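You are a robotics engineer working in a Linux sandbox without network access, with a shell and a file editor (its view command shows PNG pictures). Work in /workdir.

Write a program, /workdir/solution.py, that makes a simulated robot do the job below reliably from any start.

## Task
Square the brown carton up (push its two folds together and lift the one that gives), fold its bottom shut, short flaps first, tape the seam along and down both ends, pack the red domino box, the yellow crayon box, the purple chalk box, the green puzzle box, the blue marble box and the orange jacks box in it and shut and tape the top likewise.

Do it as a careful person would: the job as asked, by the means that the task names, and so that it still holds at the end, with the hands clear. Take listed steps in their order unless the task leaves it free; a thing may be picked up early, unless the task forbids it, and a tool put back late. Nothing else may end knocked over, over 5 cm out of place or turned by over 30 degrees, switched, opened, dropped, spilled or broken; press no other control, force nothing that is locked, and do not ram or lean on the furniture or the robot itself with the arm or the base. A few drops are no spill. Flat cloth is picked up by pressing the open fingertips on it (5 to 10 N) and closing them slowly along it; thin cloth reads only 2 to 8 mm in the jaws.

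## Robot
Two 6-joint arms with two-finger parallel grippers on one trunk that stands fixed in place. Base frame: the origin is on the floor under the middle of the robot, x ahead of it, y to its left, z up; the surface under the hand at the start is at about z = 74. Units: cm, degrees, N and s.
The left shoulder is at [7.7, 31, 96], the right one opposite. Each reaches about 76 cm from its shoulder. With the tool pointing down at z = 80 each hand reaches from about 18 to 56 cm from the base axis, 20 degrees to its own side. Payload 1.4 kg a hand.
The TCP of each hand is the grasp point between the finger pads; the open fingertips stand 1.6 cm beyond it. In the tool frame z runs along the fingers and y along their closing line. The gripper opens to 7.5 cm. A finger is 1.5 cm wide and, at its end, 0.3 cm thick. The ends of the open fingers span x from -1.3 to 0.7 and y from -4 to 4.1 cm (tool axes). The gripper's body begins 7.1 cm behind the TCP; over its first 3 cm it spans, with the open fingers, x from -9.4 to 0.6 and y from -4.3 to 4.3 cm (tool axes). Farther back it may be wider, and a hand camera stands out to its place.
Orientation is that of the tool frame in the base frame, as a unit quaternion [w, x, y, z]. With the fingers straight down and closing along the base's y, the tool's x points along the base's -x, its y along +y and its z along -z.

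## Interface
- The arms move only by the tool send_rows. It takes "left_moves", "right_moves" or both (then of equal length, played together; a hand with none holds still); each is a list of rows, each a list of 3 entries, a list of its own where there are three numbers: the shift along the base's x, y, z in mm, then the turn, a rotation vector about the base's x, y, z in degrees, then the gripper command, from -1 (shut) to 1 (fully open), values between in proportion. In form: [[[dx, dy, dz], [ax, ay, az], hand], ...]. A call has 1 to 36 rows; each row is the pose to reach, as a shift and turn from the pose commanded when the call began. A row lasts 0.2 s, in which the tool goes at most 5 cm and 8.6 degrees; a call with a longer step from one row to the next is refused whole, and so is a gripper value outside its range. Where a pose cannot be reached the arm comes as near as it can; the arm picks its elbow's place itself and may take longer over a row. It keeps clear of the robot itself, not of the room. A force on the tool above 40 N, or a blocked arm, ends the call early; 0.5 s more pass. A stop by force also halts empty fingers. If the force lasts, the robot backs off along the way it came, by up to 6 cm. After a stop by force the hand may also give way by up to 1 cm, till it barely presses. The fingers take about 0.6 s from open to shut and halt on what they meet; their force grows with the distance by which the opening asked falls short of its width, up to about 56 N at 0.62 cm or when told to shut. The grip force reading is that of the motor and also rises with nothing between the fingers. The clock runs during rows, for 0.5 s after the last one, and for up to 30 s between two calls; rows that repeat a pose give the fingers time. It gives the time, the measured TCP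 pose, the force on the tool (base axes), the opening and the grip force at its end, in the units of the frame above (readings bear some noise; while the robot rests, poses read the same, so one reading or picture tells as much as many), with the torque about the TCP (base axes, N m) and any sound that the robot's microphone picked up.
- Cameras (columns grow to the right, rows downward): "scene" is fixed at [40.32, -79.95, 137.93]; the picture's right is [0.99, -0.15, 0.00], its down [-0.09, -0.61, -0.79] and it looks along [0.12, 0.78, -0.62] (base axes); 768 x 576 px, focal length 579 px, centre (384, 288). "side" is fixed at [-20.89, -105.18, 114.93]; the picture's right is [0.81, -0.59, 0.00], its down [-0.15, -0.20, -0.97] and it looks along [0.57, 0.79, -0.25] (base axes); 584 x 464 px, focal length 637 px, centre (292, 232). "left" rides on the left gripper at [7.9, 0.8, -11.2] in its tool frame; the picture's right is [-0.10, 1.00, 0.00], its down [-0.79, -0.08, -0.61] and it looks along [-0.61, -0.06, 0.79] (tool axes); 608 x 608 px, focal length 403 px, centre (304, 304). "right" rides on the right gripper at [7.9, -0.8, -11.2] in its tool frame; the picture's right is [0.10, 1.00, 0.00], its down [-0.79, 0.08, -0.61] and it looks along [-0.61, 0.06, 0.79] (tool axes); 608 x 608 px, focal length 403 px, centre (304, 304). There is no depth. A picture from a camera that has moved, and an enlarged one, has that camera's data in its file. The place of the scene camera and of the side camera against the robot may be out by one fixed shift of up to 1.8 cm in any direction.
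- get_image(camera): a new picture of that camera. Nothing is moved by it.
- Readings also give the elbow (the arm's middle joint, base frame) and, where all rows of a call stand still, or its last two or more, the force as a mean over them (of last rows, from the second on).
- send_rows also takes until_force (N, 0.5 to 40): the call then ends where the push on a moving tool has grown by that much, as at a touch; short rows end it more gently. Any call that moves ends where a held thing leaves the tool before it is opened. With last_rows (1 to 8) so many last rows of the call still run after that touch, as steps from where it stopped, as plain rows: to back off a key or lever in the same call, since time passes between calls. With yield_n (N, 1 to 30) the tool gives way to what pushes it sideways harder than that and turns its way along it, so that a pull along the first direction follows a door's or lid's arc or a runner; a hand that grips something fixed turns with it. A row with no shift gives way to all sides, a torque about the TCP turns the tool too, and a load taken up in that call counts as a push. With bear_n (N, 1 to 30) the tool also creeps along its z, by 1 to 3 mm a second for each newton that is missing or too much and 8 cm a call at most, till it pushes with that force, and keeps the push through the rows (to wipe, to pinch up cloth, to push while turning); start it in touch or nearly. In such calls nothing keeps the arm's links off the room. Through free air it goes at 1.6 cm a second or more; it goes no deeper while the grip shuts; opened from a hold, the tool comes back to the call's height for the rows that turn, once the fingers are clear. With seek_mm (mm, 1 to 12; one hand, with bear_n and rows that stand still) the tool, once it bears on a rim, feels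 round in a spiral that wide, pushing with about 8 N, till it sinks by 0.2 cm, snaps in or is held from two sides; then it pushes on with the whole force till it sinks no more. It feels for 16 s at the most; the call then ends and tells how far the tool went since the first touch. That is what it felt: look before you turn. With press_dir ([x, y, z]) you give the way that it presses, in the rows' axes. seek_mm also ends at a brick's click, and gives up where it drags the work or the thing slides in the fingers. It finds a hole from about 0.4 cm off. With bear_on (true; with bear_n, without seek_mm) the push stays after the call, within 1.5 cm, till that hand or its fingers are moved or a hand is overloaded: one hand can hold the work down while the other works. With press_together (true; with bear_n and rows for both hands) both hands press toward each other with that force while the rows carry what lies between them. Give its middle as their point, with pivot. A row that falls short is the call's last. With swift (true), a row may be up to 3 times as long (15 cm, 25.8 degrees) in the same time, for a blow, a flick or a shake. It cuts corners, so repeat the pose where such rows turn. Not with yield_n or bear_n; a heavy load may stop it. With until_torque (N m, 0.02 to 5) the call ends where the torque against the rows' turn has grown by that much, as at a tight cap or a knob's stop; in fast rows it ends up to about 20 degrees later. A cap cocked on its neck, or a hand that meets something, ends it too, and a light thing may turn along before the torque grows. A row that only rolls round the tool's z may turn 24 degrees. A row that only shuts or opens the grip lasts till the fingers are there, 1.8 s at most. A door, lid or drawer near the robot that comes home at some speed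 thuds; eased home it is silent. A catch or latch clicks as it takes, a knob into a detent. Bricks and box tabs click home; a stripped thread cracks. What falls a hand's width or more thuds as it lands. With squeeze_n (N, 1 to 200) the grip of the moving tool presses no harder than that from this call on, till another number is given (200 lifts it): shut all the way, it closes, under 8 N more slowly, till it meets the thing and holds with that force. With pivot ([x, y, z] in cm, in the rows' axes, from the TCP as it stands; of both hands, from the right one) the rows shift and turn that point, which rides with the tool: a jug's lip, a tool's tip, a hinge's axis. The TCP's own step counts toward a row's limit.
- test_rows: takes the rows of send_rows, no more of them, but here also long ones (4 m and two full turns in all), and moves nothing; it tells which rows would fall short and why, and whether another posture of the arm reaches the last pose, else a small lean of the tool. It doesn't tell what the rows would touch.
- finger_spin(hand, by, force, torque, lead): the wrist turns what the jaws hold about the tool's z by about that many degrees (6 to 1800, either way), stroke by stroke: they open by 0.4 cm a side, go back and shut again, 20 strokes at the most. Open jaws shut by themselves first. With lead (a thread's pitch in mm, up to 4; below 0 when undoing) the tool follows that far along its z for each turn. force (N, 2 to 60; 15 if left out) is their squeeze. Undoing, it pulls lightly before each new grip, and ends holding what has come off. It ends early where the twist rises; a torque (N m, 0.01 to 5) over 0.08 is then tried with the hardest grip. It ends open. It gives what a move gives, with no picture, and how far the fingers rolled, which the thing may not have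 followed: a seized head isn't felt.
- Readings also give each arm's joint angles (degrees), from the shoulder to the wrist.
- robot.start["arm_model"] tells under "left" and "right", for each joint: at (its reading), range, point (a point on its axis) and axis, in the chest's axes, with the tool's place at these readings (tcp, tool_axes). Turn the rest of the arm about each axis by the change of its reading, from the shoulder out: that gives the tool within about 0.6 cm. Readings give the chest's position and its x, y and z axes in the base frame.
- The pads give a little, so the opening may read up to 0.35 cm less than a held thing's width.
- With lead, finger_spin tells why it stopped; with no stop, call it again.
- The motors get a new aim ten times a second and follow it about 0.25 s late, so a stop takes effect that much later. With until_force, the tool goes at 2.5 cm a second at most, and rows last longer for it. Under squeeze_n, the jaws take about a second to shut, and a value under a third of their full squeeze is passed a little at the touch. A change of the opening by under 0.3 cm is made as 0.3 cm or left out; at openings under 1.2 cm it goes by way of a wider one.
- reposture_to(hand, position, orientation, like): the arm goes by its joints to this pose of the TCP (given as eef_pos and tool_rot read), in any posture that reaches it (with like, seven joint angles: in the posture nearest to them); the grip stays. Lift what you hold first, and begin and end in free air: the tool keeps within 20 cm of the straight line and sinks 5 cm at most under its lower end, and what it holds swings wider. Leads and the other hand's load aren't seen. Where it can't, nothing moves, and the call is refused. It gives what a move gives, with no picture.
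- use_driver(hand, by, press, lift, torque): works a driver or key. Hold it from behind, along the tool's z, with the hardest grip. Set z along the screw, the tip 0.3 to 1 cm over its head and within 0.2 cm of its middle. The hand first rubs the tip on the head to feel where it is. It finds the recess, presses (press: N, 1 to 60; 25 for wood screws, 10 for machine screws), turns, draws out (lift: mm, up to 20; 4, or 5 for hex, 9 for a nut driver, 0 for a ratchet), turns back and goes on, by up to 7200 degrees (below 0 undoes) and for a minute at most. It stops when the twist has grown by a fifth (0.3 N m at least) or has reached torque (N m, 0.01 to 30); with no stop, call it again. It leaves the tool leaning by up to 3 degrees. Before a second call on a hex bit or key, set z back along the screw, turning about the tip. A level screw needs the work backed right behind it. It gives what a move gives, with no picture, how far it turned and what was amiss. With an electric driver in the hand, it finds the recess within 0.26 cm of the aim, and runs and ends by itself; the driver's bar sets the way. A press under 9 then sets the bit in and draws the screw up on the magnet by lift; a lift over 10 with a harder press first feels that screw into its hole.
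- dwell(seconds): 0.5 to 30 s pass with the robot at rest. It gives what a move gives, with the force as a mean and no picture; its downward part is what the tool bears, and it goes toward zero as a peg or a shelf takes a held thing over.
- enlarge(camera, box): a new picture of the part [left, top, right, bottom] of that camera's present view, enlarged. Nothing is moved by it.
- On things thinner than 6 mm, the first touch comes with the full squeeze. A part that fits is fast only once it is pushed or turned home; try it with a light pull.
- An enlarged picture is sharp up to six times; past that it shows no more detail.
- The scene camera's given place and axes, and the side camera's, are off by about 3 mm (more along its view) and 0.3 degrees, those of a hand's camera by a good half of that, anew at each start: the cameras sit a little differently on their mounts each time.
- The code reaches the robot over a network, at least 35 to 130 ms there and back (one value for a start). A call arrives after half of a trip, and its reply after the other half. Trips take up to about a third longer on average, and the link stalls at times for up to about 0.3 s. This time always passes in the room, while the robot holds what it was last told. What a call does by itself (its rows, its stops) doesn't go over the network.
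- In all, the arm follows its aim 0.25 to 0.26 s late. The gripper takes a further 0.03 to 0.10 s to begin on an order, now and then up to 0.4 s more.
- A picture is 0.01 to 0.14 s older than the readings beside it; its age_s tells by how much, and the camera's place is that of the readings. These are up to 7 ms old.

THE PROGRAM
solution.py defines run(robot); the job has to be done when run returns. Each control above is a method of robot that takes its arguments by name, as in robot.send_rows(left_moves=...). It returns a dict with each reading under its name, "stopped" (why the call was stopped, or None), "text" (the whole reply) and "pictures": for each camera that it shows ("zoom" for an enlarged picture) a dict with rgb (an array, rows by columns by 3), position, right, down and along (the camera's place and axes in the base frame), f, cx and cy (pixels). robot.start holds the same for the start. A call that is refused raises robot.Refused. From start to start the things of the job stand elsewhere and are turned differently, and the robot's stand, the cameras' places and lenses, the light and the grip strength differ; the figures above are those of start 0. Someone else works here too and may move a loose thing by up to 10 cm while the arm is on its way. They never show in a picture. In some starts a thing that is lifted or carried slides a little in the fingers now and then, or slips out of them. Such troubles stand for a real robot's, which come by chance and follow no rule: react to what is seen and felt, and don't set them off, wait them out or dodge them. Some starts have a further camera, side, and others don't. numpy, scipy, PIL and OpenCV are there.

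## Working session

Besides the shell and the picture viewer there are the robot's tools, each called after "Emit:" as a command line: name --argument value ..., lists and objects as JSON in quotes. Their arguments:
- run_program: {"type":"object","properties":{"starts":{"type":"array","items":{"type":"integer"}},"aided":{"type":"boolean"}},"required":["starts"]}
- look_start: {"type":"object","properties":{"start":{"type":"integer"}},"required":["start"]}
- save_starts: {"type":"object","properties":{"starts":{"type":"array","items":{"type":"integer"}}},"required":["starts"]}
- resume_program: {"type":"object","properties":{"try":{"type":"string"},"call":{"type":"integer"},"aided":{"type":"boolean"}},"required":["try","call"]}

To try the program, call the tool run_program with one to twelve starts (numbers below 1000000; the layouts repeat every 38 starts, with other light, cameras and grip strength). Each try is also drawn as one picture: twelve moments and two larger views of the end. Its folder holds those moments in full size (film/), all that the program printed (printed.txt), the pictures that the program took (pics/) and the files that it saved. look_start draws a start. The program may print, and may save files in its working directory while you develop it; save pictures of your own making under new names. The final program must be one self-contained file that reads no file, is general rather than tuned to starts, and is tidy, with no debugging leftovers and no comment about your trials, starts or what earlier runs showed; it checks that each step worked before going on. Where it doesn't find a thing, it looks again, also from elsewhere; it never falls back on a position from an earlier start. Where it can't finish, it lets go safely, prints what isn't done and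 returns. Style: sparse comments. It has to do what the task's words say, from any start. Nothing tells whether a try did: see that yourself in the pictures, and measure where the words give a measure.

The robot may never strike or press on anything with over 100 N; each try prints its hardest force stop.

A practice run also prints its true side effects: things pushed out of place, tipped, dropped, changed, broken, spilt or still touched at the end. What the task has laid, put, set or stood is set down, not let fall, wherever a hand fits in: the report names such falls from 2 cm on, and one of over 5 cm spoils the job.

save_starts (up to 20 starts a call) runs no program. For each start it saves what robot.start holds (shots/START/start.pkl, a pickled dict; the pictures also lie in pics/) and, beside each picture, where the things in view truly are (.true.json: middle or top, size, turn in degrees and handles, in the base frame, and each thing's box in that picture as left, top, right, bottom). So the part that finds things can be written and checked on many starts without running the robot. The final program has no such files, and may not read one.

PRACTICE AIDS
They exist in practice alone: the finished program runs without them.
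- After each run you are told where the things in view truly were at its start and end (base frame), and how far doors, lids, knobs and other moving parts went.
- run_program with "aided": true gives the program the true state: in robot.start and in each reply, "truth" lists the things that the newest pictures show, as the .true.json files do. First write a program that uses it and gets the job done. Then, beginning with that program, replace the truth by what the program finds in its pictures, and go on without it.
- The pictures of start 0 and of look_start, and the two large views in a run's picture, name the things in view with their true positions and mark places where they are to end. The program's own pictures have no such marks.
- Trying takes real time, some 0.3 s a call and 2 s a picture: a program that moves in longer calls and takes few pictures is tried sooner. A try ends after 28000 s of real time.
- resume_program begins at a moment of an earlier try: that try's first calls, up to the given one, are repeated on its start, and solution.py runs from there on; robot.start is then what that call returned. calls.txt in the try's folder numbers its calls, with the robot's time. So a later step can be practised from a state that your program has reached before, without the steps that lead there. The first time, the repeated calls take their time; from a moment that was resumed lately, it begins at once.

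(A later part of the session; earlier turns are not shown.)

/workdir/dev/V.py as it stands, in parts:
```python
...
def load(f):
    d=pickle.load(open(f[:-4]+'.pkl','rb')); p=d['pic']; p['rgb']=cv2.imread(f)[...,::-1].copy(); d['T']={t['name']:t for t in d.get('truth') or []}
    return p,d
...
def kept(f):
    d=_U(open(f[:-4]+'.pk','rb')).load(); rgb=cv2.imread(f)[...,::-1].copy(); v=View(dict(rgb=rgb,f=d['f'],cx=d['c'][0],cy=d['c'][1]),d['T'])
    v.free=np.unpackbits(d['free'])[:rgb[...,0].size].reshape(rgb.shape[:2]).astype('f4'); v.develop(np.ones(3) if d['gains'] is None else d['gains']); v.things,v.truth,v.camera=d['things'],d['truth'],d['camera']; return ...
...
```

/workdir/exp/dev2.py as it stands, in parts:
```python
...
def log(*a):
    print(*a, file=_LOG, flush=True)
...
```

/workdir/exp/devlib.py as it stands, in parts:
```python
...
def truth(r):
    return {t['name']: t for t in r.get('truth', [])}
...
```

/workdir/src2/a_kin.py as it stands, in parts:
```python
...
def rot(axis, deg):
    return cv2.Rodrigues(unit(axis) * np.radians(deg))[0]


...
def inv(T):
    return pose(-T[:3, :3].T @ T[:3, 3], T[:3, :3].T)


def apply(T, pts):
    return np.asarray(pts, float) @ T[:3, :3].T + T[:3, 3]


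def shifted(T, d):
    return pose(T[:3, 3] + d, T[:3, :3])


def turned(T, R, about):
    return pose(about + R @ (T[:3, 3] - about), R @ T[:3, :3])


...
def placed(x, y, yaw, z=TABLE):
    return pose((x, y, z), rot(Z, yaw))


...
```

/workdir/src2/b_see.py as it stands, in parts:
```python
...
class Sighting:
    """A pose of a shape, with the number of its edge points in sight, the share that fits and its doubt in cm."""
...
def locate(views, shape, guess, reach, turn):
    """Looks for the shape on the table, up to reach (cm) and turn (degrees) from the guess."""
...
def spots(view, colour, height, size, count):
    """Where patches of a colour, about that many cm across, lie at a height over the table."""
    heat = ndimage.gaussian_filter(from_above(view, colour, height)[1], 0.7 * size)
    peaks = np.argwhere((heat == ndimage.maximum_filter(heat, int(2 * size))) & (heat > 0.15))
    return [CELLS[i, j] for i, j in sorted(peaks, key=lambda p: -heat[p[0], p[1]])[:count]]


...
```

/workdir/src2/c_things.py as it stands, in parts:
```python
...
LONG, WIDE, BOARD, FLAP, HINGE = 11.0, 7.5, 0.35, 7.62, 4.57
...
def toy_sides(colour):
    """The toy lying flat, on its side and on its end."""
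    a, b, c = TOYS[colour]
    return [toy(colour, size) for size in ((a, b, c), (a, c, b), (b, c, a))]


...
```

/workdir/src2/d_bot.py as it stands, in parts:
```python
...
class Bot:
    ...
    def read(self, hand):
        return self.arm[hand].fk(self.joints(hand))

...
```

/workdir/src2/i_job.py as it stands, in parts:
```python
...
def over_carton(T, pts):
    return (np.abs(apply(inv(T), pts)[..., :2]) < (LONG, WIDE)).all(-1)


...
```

```bash
cd /workdir && sed -n 40,80p dev/V.py; cat src2/f_look.py src2/e_cal.py; grep -h "inside" runs/12[1-4]*/log.txt | grep -v "see " | cut -c1-170
```

```text
    return b
def jsonview(b,f,h,w=7.5):
    p=json.load(open(f[:-4]+'.json')); p['rgb']=cv2.imread(f)[...,::-1].copy()
    if h in HANDS:
        st=b.robot.start; b.last=st; M=inv(b.reported(h))@camera_pose(st['pictures'][h]); T=camera_pose(p)@inv(M); x,y,z,ww=Rotation.from_matrix(T[:3,:3]).as_quat()
        b.last={**st,h+'_eef_pos':T[:3,3],h+'_tool_rot':[ww,x,y,z],h+'_gripper_width':w}
    return b.view(h,picture=p)
def fitted(s):
    b=startbot(s); v=b.view('scene',picture=b.last['pictures']['scene']); v.T=pickle.load(open('/tmp/scenefits.pkl','rb'))[s]; return b,v
class _U(pickle.Unpickler):
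    def persistent_load(self, k): return None if k=='robot' else globals().get(k) or globals()['Lookout']
def kept(f):
    d=_U(open(f[:-4]+'.pk','rb')).load(); rgb=cv2.imread(f)[...,::-1].copy(); v=View(dict(rgb=rgb,f=d['f'],cx=d['c'][0],cy=d['c'][1]),d['T'])
    v.free=np.unpackbits(d['free'])[:rgb[...,0].size].reshape(rgb.shape[:2]).astype('f4'); v.develop(np.ones(3) if d['gains'] is None else d['gains']); v.things,v.truth,v.camera=d['things'],d['truth'],d['camera']; return v
def ck(name): return _U(open('/workdir/runs/'+name+'.ck','rb')).load()[2]


# ---------------------------------------------------------------- finding things

# the colour that gives a thing away, its height and the size of its patch
MARKS = {"carton": ("card", 0.5, 20), "gun": ("tape", 4, 8), **{c: (c, 0.7 * s[2], 4) for c, s in TOYS.items()}}
BENCH = np.array([(x, y, TABLE + 2) for x in (32, 44, 56) for y in range(-50, 40, 12)], float)


class Lookout:
    """Knows where the things are."""

    def __init__(self, robot):
        self.bot = Bot(robot)
        self.things, self.held, self.table_views, self.zones = self.bot.obstacles, {}, [], []
        self.table = self.gun_home = None

    def where(self, name):
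        return self.things[name][1]

    def corners(self, name):
        shape, T = self.things[name]
        return apply(T, shape.corners)

    def glance(self, hand, target, away=34.0, side=None, steep=65):
        """A view of the target from the hand's camera, or None if the arm cannot get one."""
        bot, arm, choices = self.bot, self.bot.arm[hand], []
        home = unit((arm.base - target) * (1, 1, 0) if side is None else side)
        for rise, bearing, far in product((75, 60, 45, 33), (0, 17, -17, 35, -35), (1, 1.3)):
            side = rot(Z, bearing) @ home
            T = watching(target, target + far * away * (side * cosd(rise) + Z * sind(rise)), side)
            q, margin = arm.ik(T)
            if margin > 5 and bot.room(hand, q) > 4:
                choices.append((abs(rise - steep) + abs(bearing) / 3 + 50 * far, T))
        if not choices:
            return None
        bot.travel(hand, min(choices, key=lambda c: c[0])[1])
        return bot.view(hand)

    def patches(self, view, name):
        """Where the view shows the thing's colour, other than on what is known."""
        others = [(s, T) for n, (s, T) in self.things.items() if n in ("gun", "sign") and n != name]
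        return [p for p in spots(view, *MARKS[name], 4) if all(s.clearance(apply(inv(T), p + 2 * Z)) >= 1 for s, T in others)
                and (name == "carton" or self.table is None or self.table.inset([p]) > (-4 if name in TOYS else -12))]

    def scan(self, view, name, shapes):
        """The best sighting of the thing among the patches of its colour, or None."""
        reach, found = 2 + MARKS[name][2] / 3, []
        view.cover(TRUNK, 0.5)
        for p, shape, yaw in product(self.patches(view, name), shapes, range(0, 180 if name in TOYS else 360, 90)):
            seen = locate([view], shape, placed(*p[:2], yaw), reach + 2 * (shape in FALLEN_GUNS), 45)
            if self.table is None and name == "carton":
                # the camera's height is not yet known well
                seen = Sighting([view], shape, seen.T, move=floated, doubt=(3, 3, 30, 0.3))
                seen.T[2, 3] = TABLE
            if seen.sure and (name != "gun" or seen.shown > 0.65):
                found.append(seen)
        return max(found, key=lambda s: s.merit, default=None)

    def sweep(self, hands, near):
        """Views of the table: the scene camera's, then the hands', nearest first."""
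        self.bot.stand_back(BENCH if near is None else near + 6 * np.vstack([np.eye(3), -np.eye(3)[:2]]))
        yield self.bot.view("scene", vec(46, 8, TABLE) if near is None else near, 32)
        yield self.bot.view("scene")
        targets = [(h, vec(x, y * self.bot.arm[h].side, TABLE)) for h in hands for y in (15, 55, 35, -5, 72) for x in (42, 62)]
        if near is not None:
            targets = [(hands[0], near)] + sorted(targets, key=lambda t: np.linalg.norm(t[1] - near))
        for hand, target in targets:
            self.bot.stand_back(target[None], [OTHER[hand]])
            view = self.bot.idle([hand]) and self.glance(hand, target)
            if view:
                yield view

    def search(self, name, shapes, hands=HANDS):
        near, tried = self.where(name)[:3, 3] if name in self.things else None, []
        self.bot.shut(*(h for h in self.bot.idle() if h not in self.held))
        for view in self.sweep(hands, near):
            seen = self.scan(view, name, shapes)
            for p in self.patches(view, name)[:2] if view.camera in HANDS else []:
                if not seen and all(np.linalg.norm(p - q) > 6 for q in tried):
                    tried.append(p)
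                    closer = self.glance(view.camera, p + 4 * Z, 40)
                    seen = closer and self.scan(closer, name, shapes)
            if seen:
                self.things[name] = seen.shape, seen.T
                return
        raise Failure(f"the {name} is not to be found")

    def see_carton(self, shapes=None, guess=None, reach=1.5, turn=5.0, free=(), views=()):
        """Finds the carton near the guess, in the likeliest of these shapes. The free hands may go and look."""
        bot = self.bot
        shapes, guess = shapes or [self.things["carton"][0]], self.where("carton") if guess is None else guess
        middle = guess[:3, 3] + shapes[0].middle * Z
        bot.stand_back(apply(guess, shapes[0].corners[::3]), free)
        views = [bot.view("scene", middle, 21 + reach), *views]

        def best(reach, turn):
            return max((locate(views, shape, guess, reach, turn) for shape in shapes), key=lambda s: s.merit)

        seen = best(reach, turn)
        if not seen.sure or seen.share < 0.8 or seen.doubt > 0.15:
            idle = [h for h in bot.idle() if all(v.camera != h for v in views)]
            views += filter(None, (self.glance(h, middle, 40) if h in free else bot.view(h) for h in idle))
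            seen = best(reach, turn)
        if not seen.fair or seen.merit < 0.8:
            views[0] = bot.view("scene", middle, 36)
            near, far = best(reach, turn), best(14, 60)
            if far.fair and (not seen.fair or far.merit > near.merit + 0.1):
                seen = far
        expect(seen.fair, "the carton is not to be seen as it should be")
        self.things["carton"] = seen.shape, seen.T
        return views

    def calibrate(self):
        """Takes the flat carton as a target, to learn where the hands and the cameras truly are."""
        bot = self.bot

        def fit(view):
            view.cover(TRUNK, 0.5)
            spread = resect(view, FLAT, T, 2 if view.camera == "scene" else 6)
            view.shrink()
            return view, spread

        for _ in range(3):
            self.search("carton", [FLAT])
            bot.stand_back(self.corners("carton")[::3])
            T = self.where("carton")
            fits = [fit(bot.view("scene", T[:3, 3], 26))]
            sign = locate([bot.view("scene")], SIGN, pose(T[:3, 3] + 24 * X), 26, 45)
            if sign.sure:
                self.things["sign"] = SIGN, sign.T
            for hand in HANDS:
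                for U in viewpoints(bot, hand, T[:3, 3], 8):
                    bot.make_way(hand, U)
                    bot.travel(hand, U)
                    fits.append(fit(bot.view(hand)))
                bot.stand_back(self.corners("carton")[::3], [hand])
            fits.append(fit(bot.view("scene", T[:3, 3], 26)))
            views, fits = [v for v, _ in fits], [(v, cov) for v, cov in fits if cov is not None]
            expect(len(fits) > 3, "the cameras do not show the carton where it was found")
            T, misfit = adjust(bot, fits, T)
            good = [v.camera for (v, _), m in zip(fits, misfit) if m < 6]
            if good.count("scene") == 2 and min(good.count(h) for h in HANDS) >= 5:
                break
        else:
            raise Failure("the cameras and the arms do not agree")
        for h, arm in bot.arm.items():
            arm.goal, arm.turning = bot.read(h), bot.joints(h)
        for view in views:
            view.T = bot.lens(view)
        self.things["carton"], self.table_views = (FLAT, T), views[::2]

    def survey(self):
        bot = self.bot
        bot.stand_back(BENCH)
        whole, close = bot.view("scene"), bot.view("scene", vec(48, 14, TABLE), 30)
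        if "sign" in self.things:
            self.things["sign"] = SIGN, locate([whole], SIGN, self.where("sign"), 4, 4).T
        right = [v for v in (self.glance("right", vec(x, y, TABLE), 40) for x, y in ((58, -58), (38, -62))) if v]
        left = [v for v in (self.glance("left", vec(x, 20, TABLE), 40) for x in (54, 38)) if v]
        self.table = bot.table = Tabletop(self.table_views + [whole] + right + left)
        for name, views in [("gun", right + [whole])] + [(colour, [close, *left, whole]) for colour in TOYS]:
            shape = GUN if name == "gun" else toy(name, TOYS[name])
            seen = max(filter(None, (self.scan(v, name, [shape]) for v in views)), key=lambda s: s.evidence, default=None)
            if seen:
                self.things[name] = shape, seen.T
            else:
                self.search(name, [shape], HANDS[::-1] if name == "gun" else HANDS)
        self.gun_home = self.where("gun")


# ---------------------------------------------------------------- calibration

FLAT = carton(0, wall=2)
ARM_DOUBT = vec(0.6, 0.6, 0.6, 2.5, 2.5, 2.5, 0.9, 0.9, 0.9, 0.15, 0.15, 0.15, 0.2, 0.2, 0.2)
SCENE_DOUBT = vec(1.0, 1.0, 1.0, 0.3, 0.3, 0.3)


def difference(A, B):
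    D = inv(A) @ B
    return np.concatenate([D[:3, 3], to_rotvec(D[:3, :3])])


def resect(view, shape, T, swing):
    """Fits the view's camera to a thing at T. Returns the fit's covariance, or None if the thing isn't there."""
    sight = T[:3, 3] - view.T[:3, 3]
    steps = int(max(4.5, np.radians(swing) * np.linalg.norm(sight)) / 0.75)
    grid = 0.75 * np.arange(-steps, steps + 1)
    shifts = (grid[:, None, None] * view.T[:3, 0] + grid[:, None] * view.T[:3, 1]).reshape(-1, 3)
    rolls = np.arange(-(swing // 2), swing // 2 + 1) * 2.0
    scores = np.array([view.agreement(shape, turned(T, rot(sight, r), T[:3, 3]), shifts, 0.8)[0] for r in rolls])
    i, k = np.unravel_index(scores.argmax(), scores.shape)
    R = from_rotvec(np.degrees(np.cross(unit(sight), unit(sight + shifts[k])))) @ rot(sight, rolls[i])
    start, x = pose(view.T[:3, 3], R.T @ view.T[:3, :3]), np.zeros(6)
    scale = np.linalg.norm(sight) / view.f
    for reach in (1.2, 0.8, 0.5, 0.3, 0.2, 0.15):
        view.T = nudged(start, x)
        p, at, normal, count = view.edges(shape, T, reach)

        def misses(x):
            return ((view.project(apply(T, p), nudged(start, x)) - at) * normal).sum(1) * scale

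        x, H = robust_fit(misses, x, reach / 2.5, vec(5, 5, 5, 30, 30, 30))
    view.T = nudged(start, x)
    good = (np.abs(misses(x)) < 0.1).sum()
    return 0.15 ** 2 * np.linalg.inv(H) if good > max(45, 0.5 * count) else None


def viewpoints(bot, hand, target, count):
    """Poses from which the hand sees the target, with joint angles as unlike as can be."""
    arm, random, found = bot.arm[hand], np.random.default_rng(0), []
    for tried in range(7500):
        farther = max(0, tried - 1500) / 300 * unit((arm.base - target) * (1, 1, 0))
        eye = target + farther + random.uniform((-28, -28, 24), (14, 28, 44))
        T = watching(target, eye, random.normal(size=3))
        q, margin = arm.ik(T)
        if margin > 10 and abs(q[4] - 90) < 60 and arm.balls(q)[:, 2].min() > TABLE + 12 and T[0, 3] < 58:
            if arm.chain(q)[3][0] > 20 and bot.room(hand, q) > (6 if tried < 1500 else 3.5):
                found.append(q)
        if len(found) >= (90 if tried < 1500 else 30):
            break
    if len(found) < count:
        raise Failure(f"the {hand} hand cannot get a look at the carton")
    found = np.array(found)
    chosen = [found[found[:, 5].argmin()]]
    while len(chosen) < count:
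        apart = np.linalg.norm((found[:, None] - chosen) * (1.5, 1, 1, 1, 1, 0.6), axis=2).min(1)
        chosen.append(found[apart.argmax()])
    return [arm.fk(q) for q in sorted(chosen, key=lambda q: q[5])]


def adjust(bot, fits, T):
    """Finds the errors of arms and cameras from views fitted to a thing at T; gives its pose and the views' misfits."""
    slack = {True: vec(0.1, 0.1, 0.1, 0.16, 0.16, 0.16), False: vec(0.05, 0.05, 0.05, 0.02, 0.02, 0.02)}
    weights = [np.linalg.inv(np.linalg.cholesky(cov + np.diag(slack[v.camera in HANDS] ** 2))) for v, cov in fits]
    doubt = np.concatenate([(5, 5, 10), SCENE_DOUBT, ARM_DOUBT, ARM_DOUBT])

    def misfits(x):
        bot.scene_error = x[3:9]
        for arm, part in zip(bot.arm.values(), x[9:].reshape(2, -1)):
            arm.offset, arm.shift, arm.mount = np.split(part, (6, 9))
        moved = T @ inv(slid(T, x))
        return np.array([w @ difference(v.T, moved @ bot.lens(v)) for (v, _), w in zip(fits, weights)])

    x = least_squares(lambda x: np.concatenate([misfits(x).ravel(), x / doubt]), 0 * doubt, x_scale=doubt,
                      loss="soft_l1", f_scale=2.0, max_nfev=25).x
    return slid(T, x), np.linalg.norm(misfits(x), axis=1)
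  inside green (7.5, 5.5, 3.6) 187 sh0.86 sc0.48 True [ 0.78 -2.18  3.89] tilt 14 (array([-1. , -0.2, -1.7]), -3, 8, 0)
  inside red (10, 4.8, 3.4) 116 sh0.96 sc0.10 True [-5.61 -0.36  2.57] tilt 1 (array([ 0.6, -0.2,  0.2]), 0, 0, 0)
  inside yellow (9.2, 2.2, 5.2) 162 sh0.99 sc0.19 True [-2.35 -5.08  3.31] tilt 3 (array([ 0.5, -0.3,  0.1]), 0, 90, 0)
  inside yellow (9.2, 5.2, 2.2) 180 sh0.91 sc0.33 True [-2.46 -6.66  1.84] tilt 8 (array([ 0.5, -0.2,  0.1]), 0, 4, 0)
  inside yellow (9.2, 5.2, 2.2) 143 sh0.64 sc-0.13 True [-2.5  -4.33  5.41] tilt 28 (array([ 4.6, -0.2,  3.7]), -68, 3, 0)
  inside purple (8.5, 4.5, 2.6) 170 sh0.99 sc0.88 True [5.95 1.19 2.88] tilt 14 (array([ 0.6, -0.3, -0.1]), 0, 14, 0)
  inside green (7.5, 5.5, 3.6) 144 sh0.95 sc0.09 True [-1.93 -1.33  3.99] tilt 14 (array([ 0.7, -0.1, -0.6]), 1, 3, 0)
  inside green (7.5, 5.5, 3.6) 161 sh0.94 sc0.39 True [-1.99 -2.05  4.16] tilt 14 (array([ 0.6, -0.5, -0.4]), 2, 14, 0)
  inside blue (7, 5, 3.6) 160 sh0.92 sc0.01 True [-1.5  -1.3   5.44] tilt 12 (array([-0.5, -1.4,  0.1]), -86, 8, 0)
  inside blue (7, 5, 3.6) 140 sh0.96 sc0.41 True [-3.25  0.11  4.71] tilt 9 (array([ 0.7,  0.1, -0.5]), -1, 8, 0)
  inside orange (6.2, 3.0, 4.4) 132 sh0.94 sc0.96 True [-0.93  4.75  6.53] tilt 3 (array([0.7, 0. , 0.1]), 0, 90, 0)
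  inside orange (4.4, 3.0, 6.2) 177 sh0.84 sc0.53 True [-0.55  6.48  5.82] tilt 5 (array([ 0.7, -0.8, -0.5]), 2, 90, 0)
  inside orange (4.4, 3.0, 6.2) 181 sh0.57 sc0.31 True [-0.89  8.55  8.02] tilt 23 (array([-0.2, -0.7,  1.7]), -33, 90, 0)
  inside red (10, 4.8, 3.4) 159 sh0.93 sc0.27 True [-1.74 -0.84  2.36] tilt 10 (array([ 0.8, -0. ,  0.1]), 0, 3, 0)
  inside yellow (5.2, 2.2, 9.2) 171 sh0.81 sc0.40 True [-1.1   0.43  7.19] tilt 2 (array([ 0.2, -3. ,  2. ]), 87, 3, 0)
  inside yellow (5.2, 2.2, 9.2) 172 sh0.83 sc0.30 True [-0.97  0.45  7.93] tilt 1 (array([ 0.2, -3.1,  2.7]), 87, 3, 0)
  inside yellow (5.2, 2.2, 9.2) 210 sh0.79 sc0.12 True [-0.81  0.49  5.22] tilt 2 (array([ 0.2, -3.2,  0. ]), 90, 3, 0)
  inside yellow (9.2, 5.2, 2.2) 105 sh1.00 sc0.74 True [-3.96  1.01  5.95] tilt 12 (array([ 0.6, -0.1,  0.7]), 0, 3, 0)
  inside purple (4.5, 2.6, 8.5) 142 sh0.99 sc0.63 True [7.51 1.15 5.05] tilt 1 (array([ 0.6, -0.2,  0.1]), -89, 90, 0)
```

```bash
cd /workdir && cat > dev/ins.py <<'E'
exec(open('/workdir/dev/V.py').read())
import re
res=[]
for run in ('123_start47','124_start47'):
    fs=sorted(glob.glob(f'runs/{run}/s*_see_inside_right.png'))
    names=[l.split()[1] for l in open(f'runs/{run}/log.txt') if l.startswith('  inside')]
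    for k,name in enumerate(names):
        views=[kept(f) for f in fs[3*k:3*k+3]]
        if len(views)<3: break
        C=views[-1].things['carton'][1]; target=apply(C,4*Z)
        for v in views: target=next((p+4*Z for p in spots(v,name,5,4,4) if over_carton(C,p)),target)
        t=next((t for v in views[::-1] for kk,t in v.truth.items() if kk.startswith(name) and kk.endswith('box')),None)
        found=[]
        for shape,level,yaw in product(toy_sides(name),(0.7,3.7),(0,90)):
            T=locate(views,shape,shifted(placed(*target[:2],yaw),level*Z),3,45).T
            found+=[Sighting(views,shape,turned(T,rot(T[:3,0],roll),apply(T,shape.size[2]*Z)),(0.8,0.8,0.5,0.3,0.2),nudged,(2,2,1.5,10,10,20)) for roll in (0,-22,22)]
        rows=[]
        for s in found:
            m=apply(s.T,s.shape.size[2]/2*Z); cor=apply(inv(C)@s.T,s.shape.corners)
            out=max((np.abs(cor[:,:2])-(LONG,WIDE)).max(),-cor[:,2].min()+.7)
            rows.append((s.shape.size,s.count,s.share,s.score,s.fair,out,np.linalg.norm(m-t['centre']-(.6,-.2,0)) if t else -1,np.degrees(np.arccos(s.T[2,2])),cor[:,2].min()))
        res.append((run,name,rows)); print(run,name,t and t['tilt'],flush=True)
pickle.dump(res,open('/tmp/ins.pk','wb'))
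E
time python3 dev/ins.py
cat > /tmp/r.py <<'E'
import pickle,numpy as np
res=pickle.load(open('/tmp/ins.pk','rb'))
rules={'evid':lambda r:r[1]*(r[2]+r[3]/2-.3),'merit':lambda r:r[2]+r[3],'sq':lambda r:r[1]**.5*(r[2]+r[3]/2-.6),'e7':lambda r:r[1]*(r[2]+r[3]/2-.75),'m+':lambda r:r[2]*2+r[3]+r[1]/400-max(0,r[5]-.8),'best':lambda r:-r[6]}
for run,name,rows in res:
    print(run[:3],name,' | '.join('%s %.1f t%.0f'%(k,(b:=max(rows,key=f))[6],b[7]) for k,f in rules.items()))
E
python3 /tmp/r.py
```

```text
123_start47 red 0
123_start47 yellow 90
123_start47 yellow 4
123_start47 yellow 3
123_start47 purple 14
123_start47 green 3
123_start47 green 14
123_start47 blue 8
123_start47 blue 8
123_start47 orange 90
123_start47 orange 90
123_start47 orange 90
124_start47 red 3
124_start47 yellow 3
124_start47 yellow 3
124_start47 yellow 3
124_start47 yellow 3
124_start47 purple 90
123 red evid 0.2 t1 | merit 0.2 t8 | sq 0.2 t1 | e7 0.2 t1 | m+ 0.2 t1 | best 0.1 t3
123 yellow evid 0.2 t3 | merit 0.2 t3 | sq 0.2 t3 | e7 0.2 t3 | m+ 0.2 t3 | best 0.1 t3
123 yellow evid 0.2 t8 | merit 0.3 t14 | sq 0.3 t14 | e7 0.2 t11 | m+ 5.0 t5 | best 0.2 t8
123 yellow evid 5.5 t28 | merit 7.5 t25 | sq 8.4 t13 | e7 8.4 t13 | m+ 9.0 t26 | best 3.6 t24
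123 purple evid 0.1 t14 | merit 0.1 t13 | sq 0.1 t13 | e7 0.1 t13 | m+ 0.1 t13 | best 0.0 t13
123 green evid 0.6 t14 | merit 0.9 t3 | sq 0.9 t3 | e7 0.9 t3 | m+ 0.9 t3 | best 0.6 t10
123 green evid 0.5 t14 | merit 0.4 t7 | sq 0.5 t14 | e7 0.5 t14 | m+ 0.5 t14 | best 0.3 t23
123 blue evid 1.6 t12 | merit 1.6 t3 | sq 1.6 t3 | e7 1.6 t3 | m+ 1.6 t3 | best 0.5 t5
123 blue evid 0.6 t9 | merit 1.4 t4 | sq 0.6 t9 | e7 0.6 t9 | m+ 0.6 t9 | best 0.5 t13
123 orange evid 0.3 t3 | merit 0.3 t3 | sq 0.3 t3 | e7 0.3 t3 | m+ 0.3 t3 | best 0.2 t20
123 orange evid 0.8 t5 | merit 0.4 t3 | sq 0.4 t3 | e7 0.4 t3 | m+ 0.4 t3 | best 0.4 t3
123 orange evid 1.9 t23 | merit 1.9 t23 | sq 1.9 t23 | e7 1.9 t23 | m+ 2.9 t1 | best 1.1 t17
124 red evid 0.3 t10 | merit 0.5 t6 | sq 0.5 t6 | e7 0.5 t6 | m+ 0.3 t10 | best 0.3 t10
124 yellow evid 3.4 t2 | merit 0.8 t13 | sq 0.8 t13 | e7 0.8 t13 | m+ 0.8 t13 | best 0.7 t23
124 yellow evid 4.0 t1 | merit 0.1 t3 | sq 0.1 t3 | e7 0.1 t3 | m+ 0.1 t3 | best 0.1 t3
124 yellow evid 3.1 t2 | merit 0.8 t12 | sq 0.8 t12 | e7 0.8 t12 | m+ 0.8 t12 | best 0.6 t27
124 yellow evid 0.8 t12 | merit 0.8 t12 | sq 0.8 t12 | e7 0.8 t12 | m+ 0.8 t12 | best 0.6 t27
124 purple evid 0.1 t1 | merit 0.1 t1 | sq 0.1 t1 | e7 0.1 t1 | m+ 0.1 t1 | best 0.1 t1
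real	0m32.890s
user	0m32.281s
sys	0m0.425s
```

```bash
cd /workdir && cat src2/h_gun.py; sed -n 1,60p src2/a_kin.py; cat dev/ed.py
```

```text
# ---------------------------------------------------------------- the tape gun

TAPING_GRIP = pose(HANDLE, aim(leaning(X, 15), X))


def handle_grips():
    """Grips from above for carrying the gun, the steadiest first."""
    for flip, lean, along in product((1, -1), (15, 28, 40, 50, 0, -15, -30, -42), (-9.5, -11.5, -14, -16.5)):
        corner = vec(0.7 if lean * flip >= 0 else -1.3, 0, 1.6)
        grip = reaching((along, HANDLE[1], 0.7), aim(leaning(X, lean), -flip * X), corner)
        if GUN.parts[0].outside(apply(grip, outline(2.2))).min() > 0.3 and grip[0, 3] > -17:
            yield grip


CARRYING_GRIPS = sorted(handle_grips(), key=lambda grip: grip[0, 3] < -16)


class Gunner(Handler):
    """Moves the tape gun, and lays tape with it."""

    def gun_grips(self, T, least=0.0, among=CARRYING_GRIPS):
        return [grip for grip in among if self.ease("right", T @ grip, 5.5, ["gun"]) >= least]

    def move_gun(self, places):
        """Carries the gun to the first of these places that one grip serves, or else to where it is easier to take."""
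        now = self.where("gun")
        grips = {least: self.gun_grips(now, least) for least in (0.5, 0)}
        if not grips[0]:
            return self.draw_near("gun")

        def first(places):
            return next(((grip, T) for T in places for least in grips for grip in self.gun_grips(T, least, grips[least])), None)

        def halfway():
            found = self.free_places("gun", (38, 44, 50), (-48, -54, -60), range(-60, 61, 20))
            found.sort(key=lambda p: abs(yaw_of(p[1]) + 25) / 10 - min(p[0], 4))
            return (T for room, T in found if room > 1.5 and gap(T, now)[1] > 15)

        choice = first(places) or first(halfway())
        expect(choice, "there is no place within reach for the tape gun")
        self.take("right", "gun", self.as_planned("gun", choice[0], 5.5), 200, 2.2, GUN_WEIGHT)
        self.put("right", choice[1], 5.5)
        self.see_gun()

    def tip_gun_over(self):
        """Pushes the gun, which stands on an edge, over onto its plate."""
        bot, (shape, T) = self.bot, self.things["gun"]
        way = -(T @ shape.frame)[:3, 2]
        path = self.poking("right", [apply(T @ shape.frame, 7.8 * Z) + 3.4 * Z], [])
        expect(path, "the fallen tape gun is out of reach")
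        bot.shut("right")
        bot.make_way("right", path[0])
        bot.travel("right", shifted(path[0], 5 * Z - 2 * way))
        bot.move(right=path[0], step=1.5)
        bot.move(right=shifted(path[0], 8.5 * way), step=0.7)
        bot.move(right=shifted(path[0], 4 * way + 7 * Z))
        self.things["gun"] = GUN, shifted(T, 8 * way)
        self.find("gun")

    def turn_gun_up(self):
        """Takes the gun, which lies hub down, by its handle and stands it on the rim of its roll."""
        (shape, now), edge = self.things["gun"], tape_gun(-100, 5)
        grips = [shape.frame @ turned(G, rot(X, 180), (0, HANDLE[1], 2.9)) for G in CARRYING_GRIPS]
        grips = [G for G in grips if self.ease("right", now @ G, 5.5, ["gun"]) >= 0]
        places = self.free_places("gun", np.arange(32, 66, 4), np.arange(-72, -30, 4), range(0, 360, 20), shape=edge)
        places.sort(key=lambda p: np.linalg.norm(p[1][:2, 3] - (45, -55)) - 3 * min(p[0], 7))
        ends = [T @ edge.frame @ inv(shape.frame) for room, T in places if room > 3]
        grip, end = next(((G, T) for least in (0.5, 0) for T in ends for G in grips[:4]
                          if self.ease("right", T @ G, 7.5, ["gun"]) >= least), (None, None))
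        if grip is None:
            return self.draw_near("gun")
        self.take("right", "gun", self.as_planned("gun", grip, 5.5), 200, 2.2, GUN_WEIGHT)
        self.put("right", end, 7.5, away=Z - 7 * (end @ grip)[:3, 2])
        self.find("gun")

    def right_gun(self):
        for _ in range(6):
            if self.things["gun"][0] is GUN:
                return
            self.turn_gun_up() if self.things["gun"][0].roll == 180 else self.tip_gun_over()
        raise Failure("the tape gun does not come to lie on its plate")

    def see_gun(self):
        seen = locate([self.bot.view("right")], GUN, self.where("gun"), 3, 15)
        if seen.sure:
            self.things["gun"] = GUN, seen.T
        else:
            self.find("gun")

    def gun_ready(self, T, least=0.0):
        return self.ease("right", T @ TAPING_GRIP, 5.5, ["gun"]) >= least and not self.in_the_way(GUN, T)

    def stage_gun(self):
        """Lays the gun out of the way, turned so that the wrist can take it for taping."""
        for _ in range(6):
            self.right_gun()
            now = self.where("gun")
            if self.gun_ready(now):
                return
            places = self.free_places("gun", np.arange(32, 66, 3), np.arange(-76, -44, 3), (10, 22, 35, -110, -125), self.zones)
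            near = self.gun_home if gap(now, self.gun_home)[0] > 12 else now
            places.sort(key=lambda p: gap(p[1], near)[0] + gap(p[1], near)[1] / 8 - 3 * min(p[0], 4))
            self.move_gun(T for least in (0.9, 0.3) for room, T in places if room > 1.5 and self.gun_ready(T, least))
        raise Failure("the tape gun cannot be laid ready")

    def return_gun(self):
        if self.gun_home is None:
            return
        for _ in range(6):
            self.right_gun()
            off = gap(*(T @ pose((-4, -1, 0)) for T in (self.where("gun"), self.gun_home)))
            if off[0] < 2 and off[1] < 10:
                return
            self.move_gun([self.gun_home])
        raise Failure("the tape gun is not back in its place")

    def pick_gun(self):
        def plan():
            if self.things["gun"][0] is not GUN or not self.gun_ready(self.where("gun")):
                raise Moved("the tape gun has moved")
            return TAPING_GRIP, 5.5, np.eye(4)

        self.take("right", "gun", plan, 200, 2.2, GUN_WEIGHT)
        self.sit_gun(self.bot.arm["right"].grip)

    def rest_gun(self):
        self.put("right", *self.held["right"][2:])
        self.see_gun()

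    def sit_gun(self, grip):
        self.bot.arm["right"].carry(GUN, grip, GUN_WEIGHT, apply(inv(grip), ROLLER))

    def see_gun_held(self):
        """Sees how the gun, held upright, sits between the pads."""
        bot, arm = self.bot, self.bot.arm["right"]
        views = [bot.view("right")]
        tool = bot.read("right")
        guess = tool @ inv(arm.grip)
        views.append(bot.view("scene", guess[:3, 3], 20))

        def slip(T, x):
            return nudged(tool, x) @ inv(tool) @ T

        def fit(x, z, turn):
            start = slip(guess, vec(x, 0, z, 0, turn, 0))
            return Sighting(views, GUN, start, (1.2, 0.8, 0.5, 0.3, 0.2), slip, (0.5, 0.15, 0.5, 1.5, 5, 1.5))

        seen = max((fit(*x) for x in product((0, -1.2, 1.2), (0, -0.8, 0.8), (0, -7, 7, -16, 16))),
                   key=lambda s: s.share + min(s.count, 80) / 200 - 0.01 * gap(s.T, guess)[1])
        expect(seen.share > 0.5 and seen.count > 25, "the tape gun is not to be seen in the hand")
        self.sit_gun(inv(seen.T) @ tool)

    def strip(self, B, force, midway):
        """Rolls tape up the right end wall and along the seam to past its middle. B lies amid the upper hinges."""
        bot, arm, u = self.bot, self.bot.arm["right"], B[:3, 0]
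        wall, top, aside = LONG + BOARD + 0.9, 1.3, 0.0

        def roller_at(x, z, tilt):
            down, axle = leaning(-u, tilt), np.cross(u, Z)
            R = np.column_stack([down, np.cross(axle, down), axle])
            return reaching(apply(B, (x, aside, z)), R, ROLLER) @ arm.grip

        def go(x, z, tilt=12, push=(0, 0), step=0.6, rows=2, steer=0.6):
            nonlocal aside
            pushes = {"right": push[0] * u + push[1] * Z, "left": bot.arm["left"].push[2] * Z - 0.6 * push[0] * u}
            bot.move(right=roller_at(x, z, tilt), push=pushes, step=step, turn=4, rows=rows)
            at = apply(inv(B), bot.tip("right"))
            aside = np.clip(aside - steer * at[1], -2, 2)
            return at

        def up_the_wall():
            go(wall + 2.5, -6.2, step=1.5, steer=0)
            bot.settle("right")
            bot.heard = ""
            edge, ahead = go(wall, -6.2, push=(-1, 0))[0], 0.0
            for z, share in ((-6.4, 0.6), (-6.4, 1), (-4.6, 1), (-3, 1), (-1.6, 1), (-0.5, 0.9), (top - 0.9, 0.7)):
                at = go(np.clip(edge, wall - 2, wall + 2), z - ahead, push=(-share * force, share * (z < 0)))
                if at[2] > 0:
                    break
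                edge, ahead = at[0], np.clip(ahead + 0.7 * (at[2] - z) * (z > -6), -1, 2)
                expect(abs(edge - wall) < 2.5, "the roller is not on the carton's wall")
            return edge

        bot.travel("right", roller_at(wall + 6, -5, 12), step=2.5)
        self.see_gun_held()
        for shift in (0, 1.5, -3):
            B, aside = B @ pose(shift * Y), 0.0
            edge = up_the_wall()
            if "rip" in bot.heard:
                go(edge - 0.2, top + 1.1, push=(-0.5, 0))
                go(edge - 2.1, top + 0.9)
                at = go(edge - 2.1, top, push=(-1, -force - 1), rows=5)
                for x, tilt in ((8.5, 15), (6.5, 15), (4.5, 15), (2, 22), (0, 25), (-2, 25)):
                    expect(at[2] > -1.5, "the roller is not on the carton")
                    if x == 2:
                        midway()
                    rips = bot.heard.count("rip")
                    at = go(x, np.clip(at[2], top - 1, top + 1), tilt, push=(-1.5, -force - 3))
                    force = min(force + (bot.heard.count("rip") == rips), 8)
                go(at[0], at[2], 30, steer=0, rows=4)
                go(at[0], at[2] + 4, 35, steer=0, step=1)
                go(8, 10, 30, step=2, steer=0)
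                break
            go(edge, -1, steer=0)
            go(edge + 2.5, -1, steer=0, step=1)
        go(19, 7, 20, step=2, steer=0)
        self.see_gun_held()

    def tape_seen(self, B, views):
        """How far tape runs from the top's right edge: down the end wall, and along the seam."""
        runs = []
        for way, normal, length in ((-Z, X, 7), (-X, Z, 21.5)):
            steps = np.arange(0.8, length, 0.5)
            line = apply(B, (LONG + BOARD) * X + steps[:, None, None] * way + np.outer((-4.5, -1.1, 1.1, 4.5), Y))
            taped = np.zeros(len(steps), bool)
            for view in views:
                if unit(apply(inv(B), view.T[:3, 3]) - LONG * X) @ normal > 0.15:
                    pixels = view.project(line)
                    tint = np.log(view.sample(view.rgb, pixels) + 0.01) @ (1, 0, -1)
                    card = np.where(view.sample(view.free, pixels[:, ::3]) > 0.99, tint[:, ::3], 9).min(1)
                    middle = np.where(view.sample(view.free, pixels[:, 1:3]) > 0.99, tint[:, 1:3], 0).max(1)
                    taped |= (middle > card + 0.2) & (card > 0.1)
            bare = ~(taped[:-1] | taped[1:])
            runs.append(steps[np.append(bare, True).argmax()])
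        return runs
import re
from contextlib import suppress
from functools import lru_cache
from itertools import product

import cv2
import numpy as np
from scipy import ndimage
from scipy.optimize import least_squares
from scipy.signal import fftconvolve
from scipy.spatial.transform import Rotation

# ---------------------------------------------------------------- geometry

X, Y, Z = np.eye(3)
TABLE, TABLE_SIZE = 74.0, np.array([70.0, 120.0])
HANDS = ("left", "right")
OTHER = {"left": "right", "right": "left"}
DOWN = np.diag([-1.0, 1.0, -1.0])
Q_LOW = np.array([-148.0, -88, 2, -88, 2, -118])
Q_HIGH = np.array([173.0, 118, 167, 88, 178, 118])
UPPER, FORE, FORE_BEND, WRIST = 26.4, 25.224, 13.76, 7.4
TCP_FROM_WRIST = np.array([4.4, 0, 16.63])
STIFFNESS = np.array([80.0, 80, 80, 10, 10, 10])  # N m/rad
STICTION = np.array([0.3, 1.2, 0.7, 0.9, 1.1, 1.0])  # degrees
FINGERTIP = np.array([0, 0, 1.6])


class Failure(Exception):
    pass


class Moved(Failure):
    pass


class Missed(Failure):
    pass


def expect(condition, complaint):
    if not condition:
        raise Failure(complaint)


def vec(*a):
    return np.array(a, float)


def unit(v):
    return np.asarray(v, float) / (np.linalg.norm(v) + 1e-12)


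def sind(a):
    return np.sin(np.radians(a))


def cosd(a):
    return np.cos(np.radians(a))

def sub(f,a,b,n=1):
    f=f if '/' in f else next(x for x in __import__('glob').glob('/workdir/src2/'+f+'_*.py'))
    s=open(f).read(); assert a in s,(f,a); open(f,'w').write(s.replace(a,b) if n==0 else s.replace(a,b,n))
def between(f,a,b,new):
    f=f if '/' in f else next(x for x in __import__('glob').glob('/workdir/src2/'+f+'_*.py'))
    s=open(f).read(); i=s.index(a); k=s.index(b,i+1) if b else len(s); open(f,'w').write(s[:i]+new+s[k:])
```

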